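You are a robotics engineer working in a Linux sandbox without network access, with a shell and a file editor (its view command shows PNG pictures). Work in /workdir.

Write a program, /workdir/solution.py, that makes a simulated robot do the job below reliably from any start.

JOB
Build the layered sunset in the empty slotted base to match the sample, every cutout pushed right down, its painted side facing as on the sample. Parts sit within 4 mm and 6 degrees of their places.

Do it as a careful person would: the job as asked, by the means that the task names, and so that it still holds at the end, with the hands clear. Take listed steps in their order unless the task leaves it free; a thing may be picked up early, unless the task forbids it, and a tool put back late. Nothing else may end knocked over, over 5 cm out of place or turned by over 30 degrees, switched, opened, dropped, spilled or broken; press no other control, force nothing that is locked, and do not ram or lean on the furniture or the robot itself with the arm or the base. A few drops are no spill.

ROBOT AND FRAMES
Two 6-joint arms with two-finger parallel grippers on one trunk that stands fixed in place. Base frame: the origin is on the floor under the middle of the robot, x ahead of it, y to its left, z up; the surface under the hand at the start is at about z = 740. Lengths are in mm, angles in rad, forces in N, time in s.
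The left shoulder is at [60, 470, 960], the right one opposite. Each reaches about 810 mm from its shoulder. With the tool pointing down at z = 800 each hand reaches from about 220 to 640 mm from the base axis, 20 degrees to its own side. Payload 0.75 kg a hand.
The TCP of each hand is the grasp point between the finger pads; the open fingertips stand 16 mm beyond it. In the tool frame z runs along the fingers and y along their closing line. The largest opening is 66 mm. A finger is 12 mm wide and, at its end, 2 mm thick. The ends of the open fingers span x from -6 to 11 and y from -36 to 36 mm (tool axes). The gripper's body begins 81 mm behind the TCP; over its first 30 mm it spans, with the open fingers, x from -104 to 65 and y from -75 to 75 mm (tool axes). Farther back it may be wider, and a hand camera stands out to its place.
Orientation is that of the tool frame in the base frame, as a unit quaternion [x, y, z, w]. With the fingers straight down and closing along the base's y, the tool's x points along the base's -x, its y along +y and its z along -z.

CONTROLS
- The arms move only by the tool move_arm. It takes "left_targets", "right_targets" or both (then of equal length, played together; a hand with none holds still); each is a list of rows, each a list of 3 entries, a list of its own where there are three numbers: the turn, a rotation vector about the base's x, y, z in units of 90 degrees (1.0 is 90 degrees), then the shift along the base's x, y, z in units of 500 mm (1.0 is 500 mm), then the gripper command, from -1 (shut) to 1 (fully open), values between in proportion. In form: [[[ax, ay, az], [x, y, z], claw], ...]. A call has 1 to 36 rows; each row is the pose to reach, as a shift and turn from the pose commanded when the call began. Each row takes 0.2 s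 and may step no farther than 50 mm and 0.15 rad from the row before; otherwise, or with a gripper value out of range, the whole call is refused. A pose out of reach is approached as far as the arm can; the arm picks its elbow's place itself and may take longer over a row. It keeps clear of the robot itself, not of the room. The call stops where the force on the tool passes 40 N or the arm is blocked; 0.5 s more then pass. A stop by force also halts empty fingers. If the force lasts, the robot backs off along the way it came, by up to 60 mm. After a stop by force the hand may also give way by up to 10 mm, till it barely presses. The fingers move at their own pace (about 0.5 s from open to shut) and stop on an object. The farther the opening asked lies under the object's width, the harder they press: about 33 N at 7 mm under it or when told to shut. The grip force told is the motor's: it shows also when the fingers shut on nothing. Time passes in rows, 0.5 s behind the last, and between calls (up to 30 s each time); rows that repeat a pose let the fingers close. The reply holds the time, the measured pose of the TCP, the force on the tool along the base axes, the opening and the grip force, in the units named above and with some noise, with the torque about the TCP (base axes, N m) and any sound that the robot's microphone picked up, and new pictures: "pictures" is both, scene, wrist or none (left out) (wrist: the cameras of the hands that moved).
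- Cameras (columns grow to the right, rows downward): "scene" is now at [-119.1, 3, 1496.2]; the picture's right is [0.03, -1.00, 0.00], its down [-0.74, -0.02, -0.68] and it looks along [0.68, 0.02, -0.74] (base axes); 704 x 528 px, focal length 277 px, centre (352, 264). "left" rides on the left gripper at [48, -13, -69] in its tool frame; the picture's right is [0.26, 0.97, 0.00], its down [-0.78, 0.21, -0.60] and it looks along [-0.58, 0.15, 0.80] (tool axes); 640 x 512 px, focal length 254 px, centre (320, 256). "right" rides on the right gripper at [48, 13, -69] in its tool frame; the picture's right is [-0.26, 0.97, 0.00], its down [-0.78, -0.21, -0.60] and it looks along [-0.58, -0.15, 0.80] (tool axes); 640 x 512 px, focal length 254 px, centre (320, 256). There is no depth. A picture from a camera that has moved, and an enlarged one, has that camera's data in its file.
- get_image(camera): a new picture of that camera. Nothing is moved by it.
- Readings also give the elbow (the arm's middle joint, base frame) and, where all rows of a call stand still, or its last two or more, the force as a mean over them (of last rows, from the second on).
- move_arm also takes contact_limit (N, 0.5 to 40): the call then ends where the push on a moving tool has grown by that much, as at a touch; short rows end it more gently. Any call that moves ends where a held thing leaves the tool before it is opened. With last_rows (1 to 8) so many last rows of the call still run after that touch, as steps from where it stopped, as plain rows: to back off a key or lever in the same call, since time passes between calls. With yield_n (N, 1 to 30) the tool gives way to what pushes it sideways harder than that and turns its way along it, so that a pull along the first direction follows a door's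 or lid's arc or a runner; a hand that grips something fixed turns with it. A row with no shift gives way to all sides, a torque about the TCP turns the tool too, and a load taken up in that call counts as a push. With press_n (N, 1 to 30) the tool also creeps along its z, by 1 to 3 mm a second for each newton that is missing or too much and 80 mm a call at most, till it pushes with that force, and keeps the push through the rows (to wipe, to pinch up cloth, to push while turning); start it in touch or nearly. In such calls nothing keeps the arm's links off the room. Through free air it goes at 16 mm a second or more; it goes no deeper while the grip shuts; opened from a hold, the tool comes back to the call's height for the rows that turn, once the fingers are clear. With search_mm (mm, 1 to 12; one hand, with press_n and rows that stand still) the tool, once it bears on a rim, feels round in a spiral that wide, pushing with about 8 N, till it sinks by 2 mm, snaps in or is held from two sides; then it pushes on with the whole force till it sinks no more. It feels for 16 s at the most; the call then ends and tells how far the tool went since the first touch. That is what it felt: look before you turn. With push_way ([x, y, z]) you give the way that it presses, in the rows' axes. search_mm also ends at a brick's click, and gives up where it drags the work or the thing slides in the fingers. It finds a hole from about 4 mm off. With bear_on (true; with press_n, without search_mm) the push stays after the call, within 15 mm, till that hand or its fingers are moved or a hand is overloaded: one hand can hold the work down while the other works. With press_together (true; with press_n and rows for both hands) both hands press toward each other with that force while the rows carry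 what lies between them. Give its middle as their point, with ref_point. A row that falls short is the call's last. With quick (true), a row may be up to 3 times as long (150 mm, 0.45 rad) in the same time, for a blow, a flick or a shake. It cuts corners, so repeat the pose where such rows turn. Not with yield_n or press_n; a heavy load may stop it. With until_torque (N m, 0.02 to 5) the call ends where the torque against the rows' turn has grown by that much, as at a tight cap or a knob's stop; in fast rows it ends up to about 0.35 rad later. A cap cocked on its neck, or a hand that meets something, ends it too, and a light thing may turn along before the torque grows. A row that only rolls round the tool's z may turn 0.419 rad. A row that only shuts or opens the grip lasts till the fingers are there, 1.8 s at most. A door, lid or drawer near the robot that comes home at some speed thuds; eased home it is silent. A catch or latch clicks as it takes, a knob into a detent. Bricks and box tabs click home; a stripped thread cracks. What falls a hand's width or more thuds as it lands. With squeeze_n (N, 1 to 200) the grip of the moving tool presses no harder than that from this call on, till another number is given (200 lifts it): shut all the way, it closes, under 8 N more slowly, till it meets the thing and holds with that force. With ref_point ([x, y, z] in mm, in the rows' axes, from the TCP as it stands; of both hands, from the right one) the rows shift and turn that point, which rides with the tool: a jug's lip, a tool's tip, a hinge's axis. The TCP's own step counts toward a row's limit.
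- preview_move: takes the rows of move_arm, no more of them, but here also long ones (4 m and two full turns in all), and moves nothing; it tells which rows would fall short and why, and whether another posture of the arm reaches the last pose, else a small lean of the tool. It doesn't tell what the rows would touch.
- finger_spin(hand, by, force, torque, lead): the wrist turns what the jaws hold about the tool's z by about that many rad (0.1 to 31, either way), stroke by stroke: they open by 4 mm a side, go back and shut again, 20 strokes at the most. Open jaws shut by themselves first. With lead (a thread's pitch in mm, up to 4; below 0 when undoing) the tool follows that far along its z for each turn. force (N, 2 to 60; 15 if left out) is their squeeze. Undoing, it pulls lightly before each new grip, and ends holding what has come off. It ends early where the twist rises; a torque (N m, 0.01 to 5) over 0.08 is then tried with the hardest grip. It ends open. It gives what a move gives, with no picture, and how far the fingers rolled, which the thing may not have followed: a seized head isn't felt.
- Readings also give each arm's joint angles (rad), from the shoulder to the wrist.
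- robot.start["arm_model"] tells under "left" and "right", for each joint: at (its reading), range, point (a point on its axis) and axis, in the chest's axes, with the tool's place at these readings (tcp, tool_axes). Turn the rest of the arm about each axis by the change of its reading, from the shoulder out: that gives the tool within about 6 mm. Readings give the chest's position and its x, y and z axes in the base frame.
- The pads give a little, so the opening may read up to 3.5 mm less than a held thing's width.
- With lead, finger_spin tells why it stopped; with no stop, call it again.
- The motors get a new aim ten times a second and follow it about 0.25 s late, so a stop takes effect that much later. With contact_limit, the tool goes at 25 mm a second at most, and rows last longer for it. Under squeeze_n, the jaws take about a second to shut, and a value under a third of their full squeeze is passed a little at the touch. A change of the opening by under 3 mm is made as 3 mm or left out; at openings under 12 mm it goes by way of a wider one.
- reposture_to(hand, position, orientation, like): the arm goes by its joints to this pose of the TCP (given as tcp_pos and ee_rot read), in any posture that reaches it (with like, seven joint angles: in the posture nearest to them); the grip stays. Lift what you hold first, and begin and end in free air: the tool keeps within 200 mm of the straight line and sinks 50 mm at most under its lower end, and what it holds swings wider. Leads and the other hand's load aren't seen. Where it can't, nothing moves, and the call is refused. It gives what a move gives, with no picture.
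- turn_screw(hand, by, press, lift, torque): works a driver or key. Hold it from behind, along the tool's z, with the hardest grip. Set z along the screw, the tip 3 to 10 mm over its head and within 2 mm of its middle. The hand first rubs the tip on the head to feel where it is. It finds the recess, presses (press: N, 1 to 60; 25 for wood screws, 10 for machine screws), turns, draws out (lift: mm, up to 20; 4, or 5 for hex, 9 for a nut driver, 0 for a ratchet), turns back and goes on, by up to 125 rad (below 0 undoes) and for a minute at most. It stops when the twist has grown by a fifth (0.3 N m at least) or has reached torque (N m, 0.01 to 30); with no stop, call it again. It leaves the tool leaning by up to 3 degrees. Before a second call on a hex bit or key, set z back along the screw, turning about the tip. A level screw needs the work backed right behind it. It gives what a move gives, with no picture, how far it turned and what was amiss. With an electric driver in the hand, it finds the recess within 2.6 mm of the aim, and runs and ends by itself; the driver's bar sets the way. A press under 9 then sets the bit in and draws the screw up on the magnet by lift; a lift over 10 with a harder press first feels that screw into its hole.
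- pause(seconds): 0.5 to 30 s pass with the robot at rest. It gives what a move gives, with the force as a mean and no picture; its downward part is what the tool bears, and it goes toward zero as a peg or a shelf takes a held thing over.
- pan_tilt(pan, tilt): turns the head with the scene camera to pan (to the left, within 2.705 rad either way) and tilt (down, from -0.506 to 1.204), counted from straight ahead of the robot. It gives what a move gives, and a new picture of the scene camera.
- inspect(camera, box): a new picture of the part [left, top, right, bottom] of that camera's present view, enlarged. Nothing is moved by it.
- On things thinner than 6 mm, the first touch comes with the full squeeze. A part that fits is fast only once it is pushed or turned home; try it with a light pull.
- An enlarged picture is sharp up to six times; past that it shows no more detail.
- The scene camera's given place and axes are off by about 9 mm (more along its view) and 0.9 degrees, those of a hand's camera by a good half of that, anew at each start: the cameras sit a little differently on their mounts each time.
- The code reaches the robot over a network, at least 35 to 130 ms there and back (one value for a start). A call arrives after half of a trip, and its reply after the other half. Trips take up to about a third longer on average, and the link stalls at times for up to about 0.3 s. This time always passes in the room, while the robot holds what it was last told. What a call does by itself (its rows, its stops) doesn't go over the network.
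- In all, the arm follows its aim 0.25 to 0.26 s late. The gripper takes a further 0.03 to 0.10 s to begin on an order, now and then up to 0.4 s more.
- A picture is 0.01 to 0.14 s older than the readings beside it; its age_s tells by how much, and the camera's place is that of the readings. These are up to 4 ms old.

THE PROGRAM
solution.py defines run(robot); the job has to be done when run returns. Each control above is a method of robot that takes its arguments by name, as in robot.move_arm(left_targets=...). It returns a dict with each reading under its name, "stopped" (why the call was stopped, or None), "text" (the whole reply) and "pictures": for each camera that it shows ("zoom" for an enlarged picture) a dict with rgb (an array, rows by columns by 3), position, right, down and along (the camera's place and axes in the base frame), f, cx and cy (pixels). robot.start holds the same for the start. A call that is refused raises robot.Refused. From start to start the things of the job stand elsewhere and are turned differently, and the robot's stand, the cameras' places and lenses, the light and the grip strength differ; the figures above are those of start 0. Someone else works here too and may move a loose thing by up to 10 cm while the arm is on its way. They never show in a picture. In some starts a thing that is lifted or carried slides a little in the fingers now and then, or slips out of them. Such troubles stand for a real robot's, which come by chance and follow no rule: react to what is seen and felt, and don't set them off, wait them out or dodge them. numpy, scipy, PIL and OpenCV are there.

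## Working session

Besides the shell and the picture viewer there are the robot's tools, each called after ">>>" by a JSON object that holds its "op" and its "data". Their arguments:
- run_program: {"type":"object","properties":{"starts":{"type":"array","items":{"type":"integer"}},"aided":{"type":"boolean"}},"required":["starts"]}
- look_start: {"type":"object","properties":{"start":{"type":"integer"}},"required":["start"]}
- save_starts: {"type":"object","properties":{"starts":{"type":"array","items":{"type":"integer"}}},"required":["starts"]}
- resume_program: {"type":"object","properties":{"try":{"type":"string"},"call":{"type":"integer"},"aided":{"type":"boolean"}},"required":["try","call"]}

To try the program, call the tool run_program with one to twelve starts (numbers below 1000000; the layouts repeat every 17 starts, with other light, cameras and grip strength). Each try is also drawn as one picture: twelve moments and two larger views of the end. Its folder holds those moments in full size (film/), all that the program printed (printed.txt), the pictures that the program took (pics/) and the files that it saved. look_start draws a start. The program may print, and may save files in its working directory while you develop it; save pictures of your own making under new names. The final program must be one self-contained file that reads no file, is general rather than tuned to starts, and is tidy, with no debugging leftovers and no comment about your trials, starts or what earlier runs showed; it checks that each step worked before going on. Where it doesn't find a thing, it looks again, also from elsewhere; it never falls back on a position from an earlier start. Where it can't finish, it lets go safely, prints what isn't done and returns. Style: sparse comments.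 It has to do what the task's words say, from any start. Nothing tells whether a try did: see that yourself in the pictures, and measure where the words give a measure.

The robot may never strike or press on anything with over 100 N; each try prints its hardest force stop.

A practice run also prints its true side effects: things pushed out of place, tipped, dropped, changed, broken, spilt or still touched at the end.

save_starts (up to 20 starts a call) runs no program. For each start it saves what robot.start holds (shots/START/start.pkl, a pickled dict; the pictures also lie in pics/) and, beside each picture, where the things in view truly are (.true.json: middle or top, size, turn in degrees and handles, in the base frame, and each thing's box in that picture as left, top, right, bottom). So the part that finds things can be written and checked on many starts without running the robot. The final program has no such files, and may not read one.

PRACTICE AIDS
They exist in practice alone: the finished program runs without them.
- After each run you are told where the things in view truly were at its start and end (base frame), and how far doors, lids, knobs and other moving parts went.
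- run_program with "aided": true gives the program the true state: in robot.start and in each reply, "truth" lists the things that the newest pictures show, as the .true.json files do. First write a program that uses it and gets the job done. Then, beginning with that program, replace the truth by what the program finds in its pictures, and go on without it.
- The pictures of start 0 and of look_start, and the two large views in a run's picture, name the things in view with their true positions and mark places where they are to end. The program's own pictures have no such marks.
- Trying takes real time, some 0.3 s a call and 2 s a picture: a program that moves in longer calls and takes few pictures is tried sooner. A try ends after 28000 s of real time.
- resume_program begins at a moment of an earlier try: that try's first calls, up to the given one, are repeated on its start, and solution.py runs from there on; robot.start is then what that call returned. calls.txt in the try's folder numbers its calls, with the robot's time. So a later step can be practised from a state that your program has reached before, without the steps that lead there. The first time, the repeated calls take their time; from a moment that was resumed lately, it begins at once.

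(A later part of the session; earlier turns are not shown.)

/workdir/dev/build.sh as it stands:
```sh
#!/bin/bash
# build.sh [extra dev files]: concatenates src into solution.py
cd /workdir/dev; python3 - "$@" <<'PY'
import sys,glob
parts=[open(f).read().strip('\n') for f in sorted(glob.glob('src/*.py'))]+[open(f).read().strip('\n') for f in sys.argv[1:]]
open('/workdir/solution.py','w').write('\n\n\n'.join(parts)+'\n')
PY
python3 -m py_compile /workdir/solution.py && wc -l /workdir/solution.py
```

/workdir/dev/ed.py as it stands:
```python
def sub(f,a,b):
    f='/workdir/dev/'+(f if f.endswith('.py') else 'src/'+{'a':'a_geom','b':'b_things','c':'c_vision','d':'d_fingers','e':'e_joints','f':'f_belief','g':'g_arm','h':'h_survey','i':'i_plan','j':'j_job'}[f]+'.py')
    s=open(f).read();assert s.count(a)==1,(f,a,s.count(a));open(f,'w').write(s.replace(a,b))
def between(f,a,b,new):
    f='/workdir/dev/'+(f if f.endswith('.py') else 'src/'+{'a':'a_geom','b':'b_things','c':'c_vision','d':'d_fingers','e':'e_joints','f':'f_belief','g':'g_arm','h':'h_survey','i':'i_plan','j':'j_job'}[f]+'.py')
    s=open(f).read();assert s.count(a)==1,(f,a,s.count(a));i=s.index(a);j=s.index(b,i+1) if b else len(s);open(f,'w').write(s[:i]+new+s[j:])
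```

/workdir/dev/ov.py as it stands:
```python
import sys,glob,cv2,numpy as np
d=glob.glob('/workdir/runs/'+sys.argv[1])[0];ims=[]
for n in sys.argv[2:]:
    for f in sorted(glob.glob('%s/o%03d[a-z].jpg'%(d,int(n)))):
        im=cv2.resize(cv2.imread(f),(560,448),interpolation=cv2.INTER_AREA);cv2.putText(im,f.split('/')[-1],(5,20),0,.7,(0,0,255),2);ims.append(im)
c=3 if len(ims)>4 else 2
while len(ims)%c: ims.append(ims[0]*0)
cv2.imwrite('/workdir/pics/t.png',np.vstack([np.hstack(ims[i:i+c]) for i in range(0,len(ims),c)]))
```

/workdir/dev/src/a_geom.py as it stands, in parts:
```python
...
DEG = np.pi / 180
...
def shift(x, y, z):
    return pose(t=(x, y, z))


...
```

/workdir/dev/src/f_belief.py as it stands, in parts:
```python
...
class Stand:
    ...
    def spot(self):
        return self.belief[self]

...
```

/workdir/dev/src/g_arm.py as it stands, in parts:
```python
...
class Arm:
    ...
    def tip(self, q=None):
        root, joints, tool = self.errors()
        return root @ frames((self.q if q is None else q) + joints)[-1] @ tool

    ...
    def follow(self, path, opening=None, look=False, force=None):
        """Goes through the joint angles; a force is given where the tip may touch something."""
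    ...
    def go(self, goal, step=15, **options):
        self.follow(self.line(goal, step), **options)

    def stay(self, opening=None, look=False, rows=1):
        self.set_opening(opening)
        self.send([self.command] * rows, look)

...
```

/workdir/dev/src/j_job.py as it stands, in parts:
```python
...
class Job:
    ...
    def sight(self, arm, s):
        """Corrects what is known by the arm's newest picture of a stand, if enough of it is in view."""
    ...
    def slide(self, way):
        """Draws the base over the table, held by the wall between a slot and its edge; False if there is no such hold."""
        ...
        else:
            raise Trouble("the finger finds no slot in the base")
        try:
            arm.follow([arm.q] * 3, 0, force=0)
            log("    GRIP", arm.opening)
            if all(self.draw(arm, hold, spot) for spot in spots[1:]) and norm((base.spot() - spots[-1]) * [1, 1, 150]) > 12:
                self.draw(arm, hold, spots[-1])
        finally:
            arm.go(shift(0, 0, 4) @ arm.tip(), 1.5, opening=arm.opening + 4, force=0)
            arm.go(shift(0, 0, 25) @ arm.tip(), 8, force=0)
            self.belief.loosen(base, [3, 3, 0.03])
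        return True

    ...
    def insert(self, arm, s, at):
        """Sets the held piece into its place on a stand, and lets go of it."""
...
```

```bash
cd /workdir/runs; for s in 200 211 207; do echo == $s; grep "TROUBLE" -B12 -A2 -m1 045_start$s/log.txt | grep -v "parts {}" | cut -c1-150; done
```

```text
== 200
  #31 l n6 miss [-7.8  1.9 -2. ] [ -2   8  -1 -21  28  -5] [-1 -1  1 -1 -1 -1] 
   #31 sight base 1.00 n273 [-0.7 -0.8  0.   0.   0.   0.4]
  #31 draw lag [-6.1  4.5  1.5] [ 0.6  0.8 -6.2 -1.  -1.8 -0.4] [ 93.5 -66.2  -9.9] 13.5 [5.2, -2.3, -0.4] [-0.07, 0.04, -0.02]
  #32 l n6 miss [-6.2  3.2 -1.8] [  1   5   4 -18  19  -3] [-1 -1  1 -1 -1 -1] 
   #32 sight base 0.99 n272 [-0.  -0.3  0.1  0.   0.   0.1]
  #32 draw lag [-5.3  5.1  1. ] [ 0.   0.3 -5.1 -1.  -1.3 -0.1] [ 93.6 -66.1  -9.8] 13.5 [5.1, -2.2, -1.3] [-0.04, -0.02, -0.05]
  #33 l n6 miss [-5.1  2.3 -1.6] [  1   6   0 -19  18   0] [-1 -1  1 -1 -1 -1] 
   #33 sight base 0.99 n269 [ 0.  -0.3  0.1  0.   0.   0.1]
  #33 draw lag [-4.5  4.1  1. ] [-0.   0.2 -4.6 -1.  -1.2 -0.1] [ 93.6 -66.1  -9.7] 13.5 [4.9, -1.9, 0.2] [-0.13, 0.04, -0.06]
TROUBLE #34 a move was stopped: stopped in row 1 (left hand): the force on the tool passed its limit at 40 N (the readings are from after the stop); t
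  #34 l n3 miss [-1.   1.1 -3.5] [ -3   9   4   4 -10  -5] [0 0 0 0 0 0] stopped in row 1 (left hand): the force on the tool passed its limit at 40 N 
SLID [349.2 176.6 197.8]
== 211
  #31 l n6 miss [-1.6  0.3 -0.7] [  6   0   5 -25  -3  -3] [-1 -1  1  1 -1 -1] 
   #31 sight base 0.88 n220 [-0.9 -0.3  0.   0.  -0.   0.6]
  #31 draw lag [-0.8  2.9  2. ] [ 0.8  0.3 -1.7 -0.7 -0.9 -0.6] [ 15.3 -66.1  -8.7] 13.7 [6.2, -2.6, -0.4] [-0.03, -0.12, 0.13]
  #32 l n6 miss [-1.9  1.7 -0.2] [  7  -1   4 -24   6  -1] [-1 -1  1  1 -1 -1] 
   #32 sight base 0.92 n222 [-0.6 -0.2  0.1  0.   0.   0.4]
  #32 draw lag [-1.3  3.8  1.7] [ 0.6  0.2 -1.6 -1.  -0.6 -0.4] [ 15.6 -66.1  -8.2] 13.7 [6.6, -2.7, 0.6] [0.0, -0.23, 0.0]
  #33 l n6 miss [-1.4  0.6 -0.3] [  7   3  -4 -27  11   1] [-1 -1  1  1 -1 -1] 
   #33 sight base 0.91 n225 [-0.8 -0.3 -0.3 -0.   0.   0.5]
  #33 draw lag [-0.9  2.9  1.9] [ 0.8  0.3 -1.8 -1.2 -0.6 -0.5] [ 15.9 -66.1  -8. ] 13.7 [6.1, -4.3, -0.9] [-0.1, -0.09, 0.07]
TROUBLE #34 a move was stopped: stopped in row 2 (left hand): the force on the tool passed its limit at 40 N (the readings are from after the stop); t
  #34 l n3 miss [-4.3 -1.  -3.3] [ -9   4   6  -2 -12  -2] [0 0 0 0 0 0] stopped in row 2 (left hand): the force on the tool passed its limit at 40 N 
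SLID [ 317.2   41.3 -113.8]
== 207
   #23 sight block 2 0.88 n523 [ 0.5 -0.9 -0.   0.1  0.1  0. ]
   #23 sight block 2 0.90 n629 [ 0.2 -0.4  0.1 -0.1 -0.   0. ]
SLIDE [ 377.9  -61.1 -166.9] -> [ 335.9  -19.1 -186.9]
  HANDLE left [ 89.7 -67.5   0. ] [-0.09, 0.0, -1.0] 3
  #24 r n20 miss [-1.5  1.3 -0.7] [ 1 -3  4  5  2  5] [-1 -1 -1  1  1 -1] 
  #25 l n24 miss [-0.1  1.3  0.3] [ 1 -2  2  0  4  6] [-1  1 -1  1 -1 -1] 
   #25 sight base 0.99 n270 [-0.7 -0.9  0.5 -0.1  0.1  0. ]
  #26 l n9 miss [ 2.  -1.2  0.4] [  2   5 -10   3   4  -3] [ 0  1  1  1 -1 -1] 
TROUBLE #26 the base is not where it was
   #26 sight base 0.19 n53 [ 1.7  1.8  0.4 -0.   0.2 -0.2]
SLID [ 378.3  -61.2 -167. ]
```

```bash
cd /workdir/dev; python3 ov.py 045_start207 25 26; grep -A12 "SLIDE" ../runs/045_start207/log.txt | grep -v "parts {}" | sed -n 12,30p | cut -c1-150; cat ../runs/045_start207/pics/0{19,20,21}_left.json 2>/dev/null | grep -o '"age_s": [0-9.]*'
```

```text
--
SLIDE [ 447.6  -51.3 -168.9] -> [ 335.6  -23.3 -188.9]
  HANDLE right [-81.6  67.5   0. ] [-0.39, 0.0, -0.92] 5
  #29 r n17 miss [-2.1  1.7  1.8] [  2  -5   3   7   0 -10] [ 1  1 -1 -1 -1  1] 
   #29 sight base 1.00 n102 [ 0.1 -0.6 -0.9  0.1 -0.  -0.1]
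  #30 r n9 miss [ 2.8 -1.1  3.2] [-3 -2 -6 -4  5  2] [-1  1  1 -1 -1  1] 
   #30 sight base 0.96 n239 [ 0.7 -0.2 -0.   0.   0.   0. ]
  #31 r n3 miss [0.  0.5 1.5] [ 0 -2 -1  4  2 -3] [ 1  1  1 -1 -1  1] 
  #32 r n5 miss [-1.  -1.4  1. ] [-1 -8 12  2 -4 -1] [ 0  1  1 -1 -1  1] 
   #32 sight base 0.85 n161 [-0.3 -0.  -0.3 -0.1  0.1  0. ]
    HOOK [ 1.6  1.2 -5.7] [-0.7, -2.4, 5.9]
"age_s": 0.026
```

View /workdir/pics/t.png

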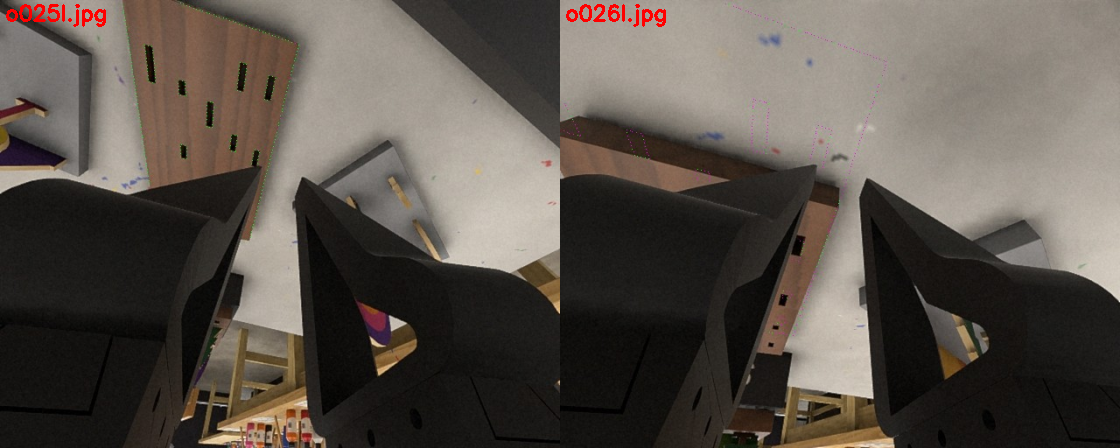

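```bash
cd /workdir/dev; cat > /tmp/e.py <<'EOF'
import sys,re; sys.path.insert(0,'/workdir/dev')
from ed import *
sub('j','''            arm.go(shift(0, 0, 4) @ arm.tip(), 1.5, opening=arm.opening + 4, force=0)
''','''            for opening in (8, 12, max(arm.opening + 1.7, 15.3)):  # by steps, as the slot leaves the finger little room
                arm.follow([arm.q] * 2, opening, force=0)
''')
EOF
python3 /tmp/e.py; cat > x9.py <<'EOF'
# ======== DEV: draws the base to and fro
def advance(j):
    j.slides+=1
    if j.slides>14: return False
    if j.slides==1: j._home=j.base.spot().copy()
    goal=j._home+([-45,0,.1] if j.slides%2 else [-5,0,0])
    j.slide([goal]);before=j.base.spot().copy();arm=min(j.arms,key=lambda a:a.tip()[2,3]);w=arm.opening
    arm.stay(look=True);j.sight(arm,j.base);print(arm.name[0],w,((j.base.spot()-before)/[1,1,DEG]).round(1).tolist(),end='; ')
    return True
Job.advance=advance
EOF
./build.sh dbg.py x9.py
```

```text
2330 /workdir/solution.py
```

>>> {"op": "run_program", "data": {"starts": [200,211,20], "aided": true}}

```text
start 200: the program ran to its end; ended at 474 s after 207 calls; force stops 1, the hardest at 40 N; side effects: none; picture: runs/046_start200/film.png
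truly, at the start (base frame, mm): slotted base middle [430.0, 125.0, 752.0], turned 176.0 degrees; sky panel middle [441.0, 447.0, 828.0], turned -64.0 degrees; lighthouse cutout middle [349.0, 508.0, 793.0], turned -64.0 degrees; cloud cutout middle [387.0, 432.0, 804.0], turned -64.0 degrees; tall pine cutout middle [429.0, 347.0, 791.0], turned -64.0 degrees; hill cutout middle [318.0, 448.0, 773.0], turned -64.0 degrees; short pine cutout middle [377.0, 327.0, 779.0], turned -64.0 degrees; mountain cutout middle [443.0, -106.0, 788.0], turned -66.0 degrees; sun cutout middle [357.0, -46.0, 804.0], turned -66.0 degrees; sailboat cutout middle [393.0, -128.0, 788.0], turned -66.0 degrees; cloud cutout middle [429.0, -210.0, 804.0], turned -66.0 degrees; wave cutout middle [343.0, -150.0, 763.0], turned -66.0 degrees; drying block middle [393.0, -128.0, 750.0], turned -66.0 degrees; drying block middle [391.0, 423.0, 750.0], turned -64.0 degrees; glued sunset sample middle [736.0, 80.0, 862.0], turned -81.0 degrees
truly, at the end (base frame, mm): slotted base middle [436.0, 132.0, 752.0], turned 176.0 degrees; sky panel middle [441.0, 447.0, 828.0], turned -64.0 degrees; lighthouse cutout middle [349.0, 508.0, 793.0], turned -64.0 degrees; cloud cutout middle [387.0, 432.0, 804.0], turned -64.0 degrees; tall pine cutout middle [429.0, 347.0, 791.0], turned -64.0 degrees; hill cutout middle [318.0, 448.0, 773.0], turned -64.0 degrees; short pine cutout middle [377.0, 327.0, 779.0], turned -64.0 degrees; mountain cutout middle [443.0, -106.0, 788.0], turned -66.0 degrees; sun cutout middle [357.0, -46.0, 804.0], turned -66.0 degrees; sailboat cutout middle [393.0, -128.0, 788.0], turned -66.0 degrees; cloud cutout middle [429.0, -210.0, 804.0], turned -66.0 degrees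; wave cutout middle [343.0, -150.0, 763.0], turned -66.0 degrees; drying block middle [391.0, 423.0, 750.0], turned -64.0 degrees
l 15.1 [-3.7, -0.3, -0.3]; l 15.4 [0.2, 1.0, -0.6]; l 15.4 [-0.2, -1.4, -0.7]; l 15.7 [0.2, 0.3, -0.4]; l 14.9 [-0.5, 1.3, -0.6]; l 15.7 [0.5, 0.6, -0.5]; Looking again: a move was stopped: stopped in row 2 (left hand): the force on the tool passed its limit at 40 N (the readings are from after the stop); the commanded pose is now the measured one
l 15.1 [0.4, 1.9, -0.8]; l 15.7 [-0.8, 1.2, 0.1]; l 15.7 [0.2, 0.5, -0.7]; l 14.9 [-0.2, 0.8, 0.0]; l 14.9 [0.0, 0.8, -0.8]; l 15.9 [-1.4, 0.7, 0.3]; l 15.4 [0.6, 0.5, -0.7]; Not done; missing from the base: sky, lighthouse, cloud, tall pine, hill, short pine, mountain, sun, sailboat, cloud, wave
calls 207 cpu 53 placed 0 fell []

start 211: the program ran to its end; ended at 413 s after 196 calls; force stops 0; side effects: none; picture: runs/046_start211/film.png
truly, at the start (base frame, mm): slotted base middle [398.0, 38.0, 752.0], turned -126.0 degrees; sky panel middle [380.0, 405.0, 828.0], turned -78.0 degrees; lighthouse cutout middle [306.0, 486.0, 793.0], turned -78.0 degrees; cloud cutout middle [324.0, 403.0, 804.0], turned -78.0 degrees; tall pine cutout middle [344.0, 311.0, 791.0], turned -78.0 degrees; hill cutout middle [261.0, 436.0, 773.0], turned -78.0 degrees; short pine cutout middle [290.0, 304.0, 779.0], turned -78.0 degrees; mountain cutout middle [399.0, -259.0, 788.0], turned -64.0 degrees; sun cutout middle [310.0, -202.0, 804.0], turned -64.0 degrees; sailboat cutout middle [350.0, -283.0, 788.0], turned -64.0 degrees; cloud cutout middle [390.0, -364.0, 804.0], turned -64.0 degrees; wave cutout middle [300.0, -307.0, 763.0], turned -64.0 degrees; drying block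 middle [326.0, 394.0, 750.0], turned -78.0 degrees; drying block middle [350.0, -283.0, 750.0], turned -64.0 degrees; glued sunset sample middle [687.0, 39.0, 862.0], turned -83.0 degrees
truly, at the end (base frame, mm): slotted base middle [399.0, 43.0, 752.0], turned -126.0 degrees; sky panel middle [380.0, 405.0, 828.0], turned -78.0 degrees; lighthouse cutout middle [306.0, 486.0, 793.0], turned -78.0 degrees; cloud cutout middle [324.0, 403.0, 804.0], turned -78.0 degrees; tall pine cutout middle [344.0, 311.0, 791.0], turned -78.0 degrees; hill cutout middle [261.0, 436.0, 773.0], turned -78.0 degrees; short pine cutout middle [290.0, 304.0, 779.0], turned -78.0 degrees; mountain cutout middle [399.0, -259.0, 788.0], turned -64.0 degrees; sun cutout middle [310.0, -202.0, 804.0], turned -64.0 degrees; sailboat cutout middle [350.0, -283.0, 788.0], turned -64.0 degrees; cloud cutout middle [390.0, -364.0, 804.0], turned -64.0 degrees; wave cutout middle [300.0, -307.0, 763.0], turned -64.0 degrees; drying block middle [326.0, 394.0, 750.0], turned -78.0 degrees; drying block middle [350.0, -283.0, 750.0], turned -64.0 degrees
l 15.7 [-1.5, 0.9, -0.3]; l 15.7 [-1.6, 1.9, -0.5]; l 14.9 [-2.4, 1.7, -0.6]; l 15.5 [-1.0, 0.9, -0.3]; l 15.7 [-3.0, 1.0, -0.5]; l 15.7 [-1.1, 0.8, -0.2]; l 15.7 [-1.9, 0.6, -0.4]; l 15.5 [-1.4, 1.0, -0.3]; l 15.7 [-1.9, 1.1, -0.6]; l 15.8 [-0.9, 1.3, -0.5]; l 15.8 [-1.4, 0.2, -0.3]; l 15.5 [-1.5, 1.4, -0.5]; l 15.7 [-2.0, 0.6, -0.4]; l 15.3 [-0.8, 0.7, -0.2]; Not done; missing from the base: sky, lighthouse, cloud, tall pine, hill, short pine, mountain, sun, sailboat, cloud, wave
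calls 196 cpu 51 placed 0 fell []

start 20: the program ran to its end; ended at 413 s after 198 calls; force stops 0; side effects: none; picture: runs/046_start20/film.png
truly, at the start (base frame, mm): slotted base middle [376.0, -63.0, 752.0], turned -167.0 degrees; sky panel middle [432.0, 195.0, 828.0], turned -113.0 degrees; lighthouse cutout middle [418.0, 304.0, 793.0], turned -113.0 degrees; cloud cutout middle [385.0, 226.0, 804.0], turned -113.0 degrees; tall pine cutout middle [348.0, 138.0, 791.0], turned -113.0 degrees; hill cutout middle [352.0, 289.0, 773.0], turned -113.0 degrees; short pine cutout middle [300.0, 164.0, 779.0], turned -113.0 degrees; mountain cutout middle [456.0, -336.0, 788.0], turned -94.0 degrees; sun cutout middle [407.0, -242.0, 804.0], turned -94.0 degrees; sailboat cutout middle [401.0, -332.0, 788.0], turned -94.0 degrees; cloud cutout middle [395.0, -422.0, 804.0], turned -94.0 degrees; wave cutout middle [346.0, -328.0, 763.0], turned -94.0 degrees; drying block middle [381.0, 217.0, 750.0], turned -113.0 degrees; drying block middle [401.0, -332.0, 750.0], turned -94.0 degrees
truly, at the end (base frame, mm): slotted base middle [379.0, -63.0, 752.0], turned -168.0 degrees; sky panel middle [432.0, 195.0, 828.0], turned -113.0 degrees; lighthouse cutout middle [418.0, 304.0, 793.0], turned -113.0 degrees; cloud cutout middle [385.0, 226.0, 804.0], turned -113.0 degrees; tall pine cutout middle [348.0, 138.0, 791.0], turned -113.0 degrees; hill cutout middle [352.0, 289.0, 773.0], turned -113.0 degrees; short pine cutout middle [300.0, 164.0, 779.0], turned -113.0 degrees; mountain cutout middle [456.0, -336.0, 788.0], turned -94.0 degrees; sun cutout middle [407.0, -242.0, 804.0], turned -94.0 degrees; sailboat cutout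 middle [401.0, -332.0, 788.0], turned -94.0 degrees; cloud cutout middle [395.0, -422.0, 804.0], turned -94.0 degrees; wave cutout middle [346.0, -328.0, 763.0], turned -94.0 degrees; drying block middle [401.0, -332.0, 750.0], turned -94.0 degrees
r 15.4 [-0.7, -0.8, 0.5]; r 15.4 [-0.3, -1.2, 0.5]; r 15.4 [-2.8, -0.4, 0.8]; r 15.4 [0.1, -0.6, 0.3]; r 15.5 [-0.8, -1.1, 0.6]; r 15.4 [0.0, -1.0, 0.3]; r 15.4 [-1.2, -0.9, 0.7]; r 15.4 [0.4, -0.6, 0.2]; r 15.4 [-0.2, -1.4, 0.8]; r 15.4 [-0.0, -0.9, 0.3]; r 15.4 [-0.5, -0.7, 0.4]; r 15.4 [0.2, -1.3, 0.6]; r 15.4 [-0.2, -0.9, 0.6]; r 15.4 [0.1, -1.2, 0.4]; Not done; missing from the base: sky, lighthouse, cloud, tall pine, hill, short pine, mountain, sun, sailboat, cloud, wave
calls 198 cpu 47 placed 0 fell []
```

```bash
cd /workdir; grep -n -B14 -A6 TROUBLE runs/046_start200/log.txt | cut -c1-220 | head -80
```

```text
239-   #102 sight base 0.96 n251 [-0.3 -0.  -0.   0.   0.  -0. ]
240-    HOOK [ 0.8 -0.8 -7.8] [-4.4, 5.0, 4.8]
241-  #103 l n3 miss [-0.3 -1.2  0. ] [-4  1 -2  4  1 -7] [0 0 0 0 0 0] 
242-    GRIP 13.5
243-  #104 l n6 miss [-4.   4.5 -1.2] [  7   0   5 -15  17  -7] [-1 -1  1  1 -1 -1] 
244-      parts {}
245-   #104 sight base 0.97 n227 [-2.  -0.9  0.1  0.1  0.   0.4]
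246-  #104 draw lag [-0.2  5.7  1.8] [ 1.9  0.8 -2.  -0.3 -1.3 -0.4] [ 16.4 -66.3  -9.3] 13.5 [7.7, -1.2, -1.0] [0.03, -0.14, 0.21]
247-  #105 l n6 miss [-3.9  4.8 -1.2] [  8   0   5 -19  17 -10] [-1 -1  1  1 -1 -1] 
248-      parts {}
249-   #105 sight base 0.97 n229 [-0.3 -0.2  0.1  0.1  0.   0.4]
250-  #105 draw lag [-1.3  5.6  2.3] [ 0.3  0.2 -2.  -0.4 -1.3 -0.4] [ 16.4 -66.3  -9.2] 13.5 [7.3, -0.9, -0.4] [-0.05, 0.1, 0.12]
251-  #106 l n2 miss [-1.  -0.4 -0.2] [-2 -2  4 -1 -4 -4] [0 0 0 0 0 0] 
252-  #107 l n2 miss [0. 0. 0.] [0 0 0 0 0 0] [0 0 0 0 0 0] 
253:TROUBLE #108 a move was stopped: stopped in row 2 (left hand): the force on the tool passed its limit at 40 N (the readings are from after the stop); the commanded pose is now the measured one
254-  #108 l n2 miss [0.1 3.2 0.3] [ 4 -2  3  4  5 14] [0 0 0 0 0 0] stopped in row 2 (left hand): the force on the tool passed its limit at 40 N (the readings are from after the stop); the commanded pose is now the meas
255-SLID [388.9 134.6 184.6]
256-  #109 l n31 miss [ 2.5 -7.3  6.2] [-14  18 -33 -21  23 -34] [ 1 -1  1 -1  1  1] 
257-  scene base 0.99
258-  scene block 1 0.84
259-  scene block 2 0.81
```

```bash
cd /workdir/dev; cat final.sh; grep -n "def slide" -A95 src/*.py | cut -d- -f3- | head -150
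```

```text
#!/bin/bash
cd /workdir/dev; ./build.sh >/dev/null; grep -v '^ *log(' /workdir/solution.py > /tmp/s.py && mv /tmp/s.py /workdir/solution.py; python3 -m py_compile /workdir/solution.py && wc /workdir/solution.py; rm -rf /workdir/__pycache__
src/i_plan.py:173:def slide_way(stand, spot, others, front):
    """The corners of a free way from where the stand is to the spot, or None."""
    here, t = stand.spot(), np.linspace(0, 1, 10)[:, None, None]
    corners = (here + spot) / 2 + grid(span(90, 15), span(90, 15), span(20, 10) * DEG)
    free = free_spots(stand, np.r_[here + (corners - here) * t, corners + (spot - corners) * t], others, front).all(0)
    if free.any():
        return [corners[free][norm((corners[free] - (here + spot) / 2) * [1, 1, 150]).argmin()], spot]


def best_way(plan, others, front):
    """The way to the best spot for the base, and what the work will cost there."""
    base = plan.base
    spots = base.spot() + grid(span(300, 14), span(210, 14), span(30, 10) * DEG)
    spots = spots[free_spots(base, spots, others, front) & (spots[:, 0] < 500)]
    effort = norm((spots - base.spot()) * [0.01, 0.01, 8])
    bounds = plan.bounds(flat(spots, BASE.top)) + effort
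    best, least, tried = None, np.inf, 0
    while tried < 5 and bounds.min(initial=np.inf) < least:
        k = bounds.argmin()
        way = slide_way(base, spots[k], others, front)
        bounds[norm((spots - spots[k]) * [1, 1, 150]) < (30 if way else 15)] = np.inf
        if way:
            cost, tried = total(plan.steps(flat(spots[k], BASE.top))) + effort[k], tried + 1
            if cost < least:
                best, least = way, cost
    return best, least


def handle(arms, base, spots, items):
    """The arm and hold on the wall between a long slot and the edge with which the base is best drawn through the spots."""
    poses, best = flat(spots, BASE.top), (HOPELESS, None, None)
    options = list(itertools.product([s[:2] for s in BASE.slots if abs(s[1]) > 50 and s[2] > 10], (0, np.pi), range(5, 40, 6)))
    holds = np.array([flat((x, y + np.sign(y) * (STRADDLE / 2 + 1), flip)) @ shift(0.07 * tilt, 0, 0)
                      @ about(1, np.pi - tilt * DEG) for (x, y), flip, tilt in options])
    steps = np.diff(spots, axis=0)[:, None] * [1, 1, 80]
    rub, (x, y, _) = steps / norm(steps)[..., None].clip(1e-6), np.moveaxis(poses[1:, :3, :3] @ holds[:, :3, 3].T, 1, 0)
    lever = abs(80 * rub[..., 2] - x * rub[..., 1] + y * rub[..., 0])  # with which the friction twists the grip
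    for arm in arms:
        skin = arm.skin(STRADDLE)
        rooms = [arm.room(arm.joints(T @ lift @ holds), skin, items + moved(T, base.model()[1:])).min(0)
                 for T in poses for lift in LIFTS[::3]]
        costs = np.array([(tilt / 25) ** 2 for _, _, tilt in options]) + (lever.mean(0) / 40) ** 2
        costs += crowding(np.min(rooms, 0) - 2) + strain(arm.stretch(poses[:, None] @ holds)).max(0)
        best = min(best, (costs.min(), arm, holds[costs.argmin()]), key=lambda option: option[0])
    return best[1:]


def exits(arm, T, skin, items):
    """Ways from a tip pose, straight up and then back: (cost, joint angles on the way up, those at the end)."""
    column = np.array([shift(0, 0, z) @ T for z in range(0, 260, 10)])
    q = arm.joints(column)
    room = arm.room(q, skin, items).min(0)
    usable = np.cumprod(in_range(q) & (room >= min(room[0], 4) - 3)) > 0
    usable[0] = True
    lowest = place(T, skin)[:, 2].min()
    top = min(usable.sum() - 1, max(0, int((HIGH - lowest) / 10) + 1))
    inward = (arm.root[:3, 3] - T[:3, 3]) * [1, 1, 0]
    ways = []
    for k in sorted({top, top * 3 // 4, top // 2, top // 4}):
        for up, back in ((0, 0), (25, 35), (60, 70), (110, 130), (0, 70)):
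            end = shift(*(inward / norm(inward) * back + UP * up)) @ column[k]
            if back and not in_range(arm.joints(end)):
                continue
            cost = max(0, HIGH - lowest - 10 * k - up) + 0.15 * (up + back) + 0.3 * max(0, arm.stretch(end) - 570)
            ways.append((cost, q[:k + 1], arm.joints(end)))
    return sorted(ways, key=lambda way: way[0])


def wriggle(arm, T, skin, items):
    """A way like those of exits that also turns the hand, sought step by step."""
    rng, ways, costs = np.random.default_rng(0), arm.joints(T)[None, None], np.zeros(1)
    for _ in range(30):
        ways, costs = np.repeat(ways, 64 // len(ways), 0), np.repeat(costs, 64 // len(ways))
        tips = shift(0, 0, 4) @ arm.tip(ways[:, -1]) @ twist(rng.normal(size=(64, 6)) * ([4] * 3 + [0.02] * 3))
        q, low = arm.joints(tips), (HIGH - place(tips, skin)[..., 2].min(1)).clip(0)
        costs = costs + crowding(arm.room(q, skin, items).min(0))
        best = np.argsort(costs + 0.25 * low + 0.2 * (arm.stretch(tips) - 550).clip(0))[:8]
        ways, costs = np.concatenate([ways, q[:, None]], 1)[best], costs[best]
        if low[best[0]] == 0:
            break
    return [(0, ways[0], ways[0, -1])]


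def route(arm, goal, opening, items):
    """Joint angles up from where the arm is, over to above the goal, and down to it."""
    skin, known = arm.skin(opening), {}

    def room(a, b):
        key = a.tobytes() + b.tobytes()
        if key not in known:
            known[key] = arm.room(np.r_[[a], arm.sweep(a, b, 14)], skin, items).min()
        return known[key]

    best, most, ups, downs = None, 3.0, [], []
    for find in (exits, wriggle):
        if most < 8:

src/j_job.py:294:    def slide(self, way):
        """Draws the base over the table, held by the wall between a slot and its edge; False if there is no such hold."""
        base, spots = self.base, [self.base.spot()]
        for corner in way:
            spots += list(np.linspace(spots[-1], corner, 2 + int(norm((corner - spots[-1]) * [1, 1, 150]) / 40))[1:])
        while (found := handle(self.arms, base, np.array(spots), self.items([base])))[0] is None:
            spots.pop()
            if len(spots) < 2:
                return False
        arm, hold = found
        log("  HANDLE", arm.name, hold[:3, 3], hold[:3, 2].round(2).tolist(), len(spots))

        def aim(height, aside=0):
            return base.pose() @ shift(0, aside, height) @ hold

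        def off():
            return (inv(base.pose()) @ arm.tip() - hold)[:3, 3]

        self.park(self.other(arm))
        self.travel(arm, aim(20), STRADDLE, check=base, look=True)
        for aside in (0, 0, 1.5, -1.5, 3, -3):
            self.sight(arm, base)
            for _ in range(4):
                arm.follow(arm.joints(np.array([aim(height, aside) for height in (16, 16, 6)])))
                if abs(off()[1] - aside) < 1 and abs(off()[0]) < 2:
                    break
            arm.go(aim(-7, aside), 3, look=True, force=-2 * UP)
            self.belief.loosen(base, NUDGE)
            self.sight(arm, base)
            log("    HOOK", off(), arm.reply[arm.name + "_force"])
            if off()[2] < -2.5:
                break
            arm.go(aim(18), 6, look=True, force=0)
        else:
            raise Trouble("the finger finds no slot in the base")
        try:
            arm.follow([arm.q] * 3, 0, force=0)
            log("    GRIP", arm.opening)
            if all(self.draw(arm, hold, spot) for spot in spots[1:]) and norm((base.spot() - spots[-1]) * [1, 1, 150]) > 12:
                self.draw(arm, hold, spots[-1])
        finally:
            for opening in (8, 12, max(arm.opening + 1.7, 15.3)):  # by steps, as the slot leaves the finger little room
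                arm.follow([arm.q] * 2, opening, force=0)
            arm.go(shift(0, 0, 25) @ arm.tip(), 8, force=0)
            self.belief.loosen(base, [3, 3, 0.03])
        return True

    def draw(self, arm, hold, spot):
        """Draws the held base on to the spot; False if it sticks."""
        base = self.base
        hold = pose(hold[:3, :3], (*place(inv(base.pose()), arm.tip()[:3, 3])[:2], -8))
        tips = flat(np.linspace(base.spot(), spot, 7)[1:], BASE.top) @ hold
        way = tips[-1, :3, 3] - tips[0, :3, 3]
```

```bash
cd /workdir/dev; cp -r src src_bak10; ./final.sh; md5sum /workdir/solution.py; grep -n "truth\|log(\|open(\|pickle\|imwrite\|\.save" /workdir/solution.py; head -30 /workdir/solution.py
```

```text
  2219  14236 110787 /workdir/solution.py
137f7aeac296eb657085a8e74b5f132e  /workdir/solution.py
331:    return (np.log(value + 0.3) + value) / 2
994:    r, g, b = np.moveaxis(np.log((cv2.GaussianBlur(view.rgb, (0, 0), 0.8) + 8) / (white + 8)), 2, 0)
"""Builds the layered sunset: finds the base and the drying blocks by their shapes, draws the base
within reach of both arms, and sets each cutout into its slot under the eye of the hand camera.

Every thing has its x along its length, y from its painted front to its back, and z up. The origin
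is the middle of a board's top, or of the shoulder on which a cutout stands. Lengths are in mm.
"""
import contextlib
import itertools

import cv2
import numpy as np
from numpy.linalg import inv
from scipy.spatial.transform import Rotation

DEG = np.pi / 180
X, Y, UP = np.eye(3)
SAME = np.eye(4)


def rot(v):
    return Rotation.from_rotvec(v).as_matrix()


def turn_of(R):
    return Rotation.from_matrix(R).as_rotvec()


def pose(R=None, t=(0, 0, 0)):
    T = np.eye(4)
    if R is not None:
```

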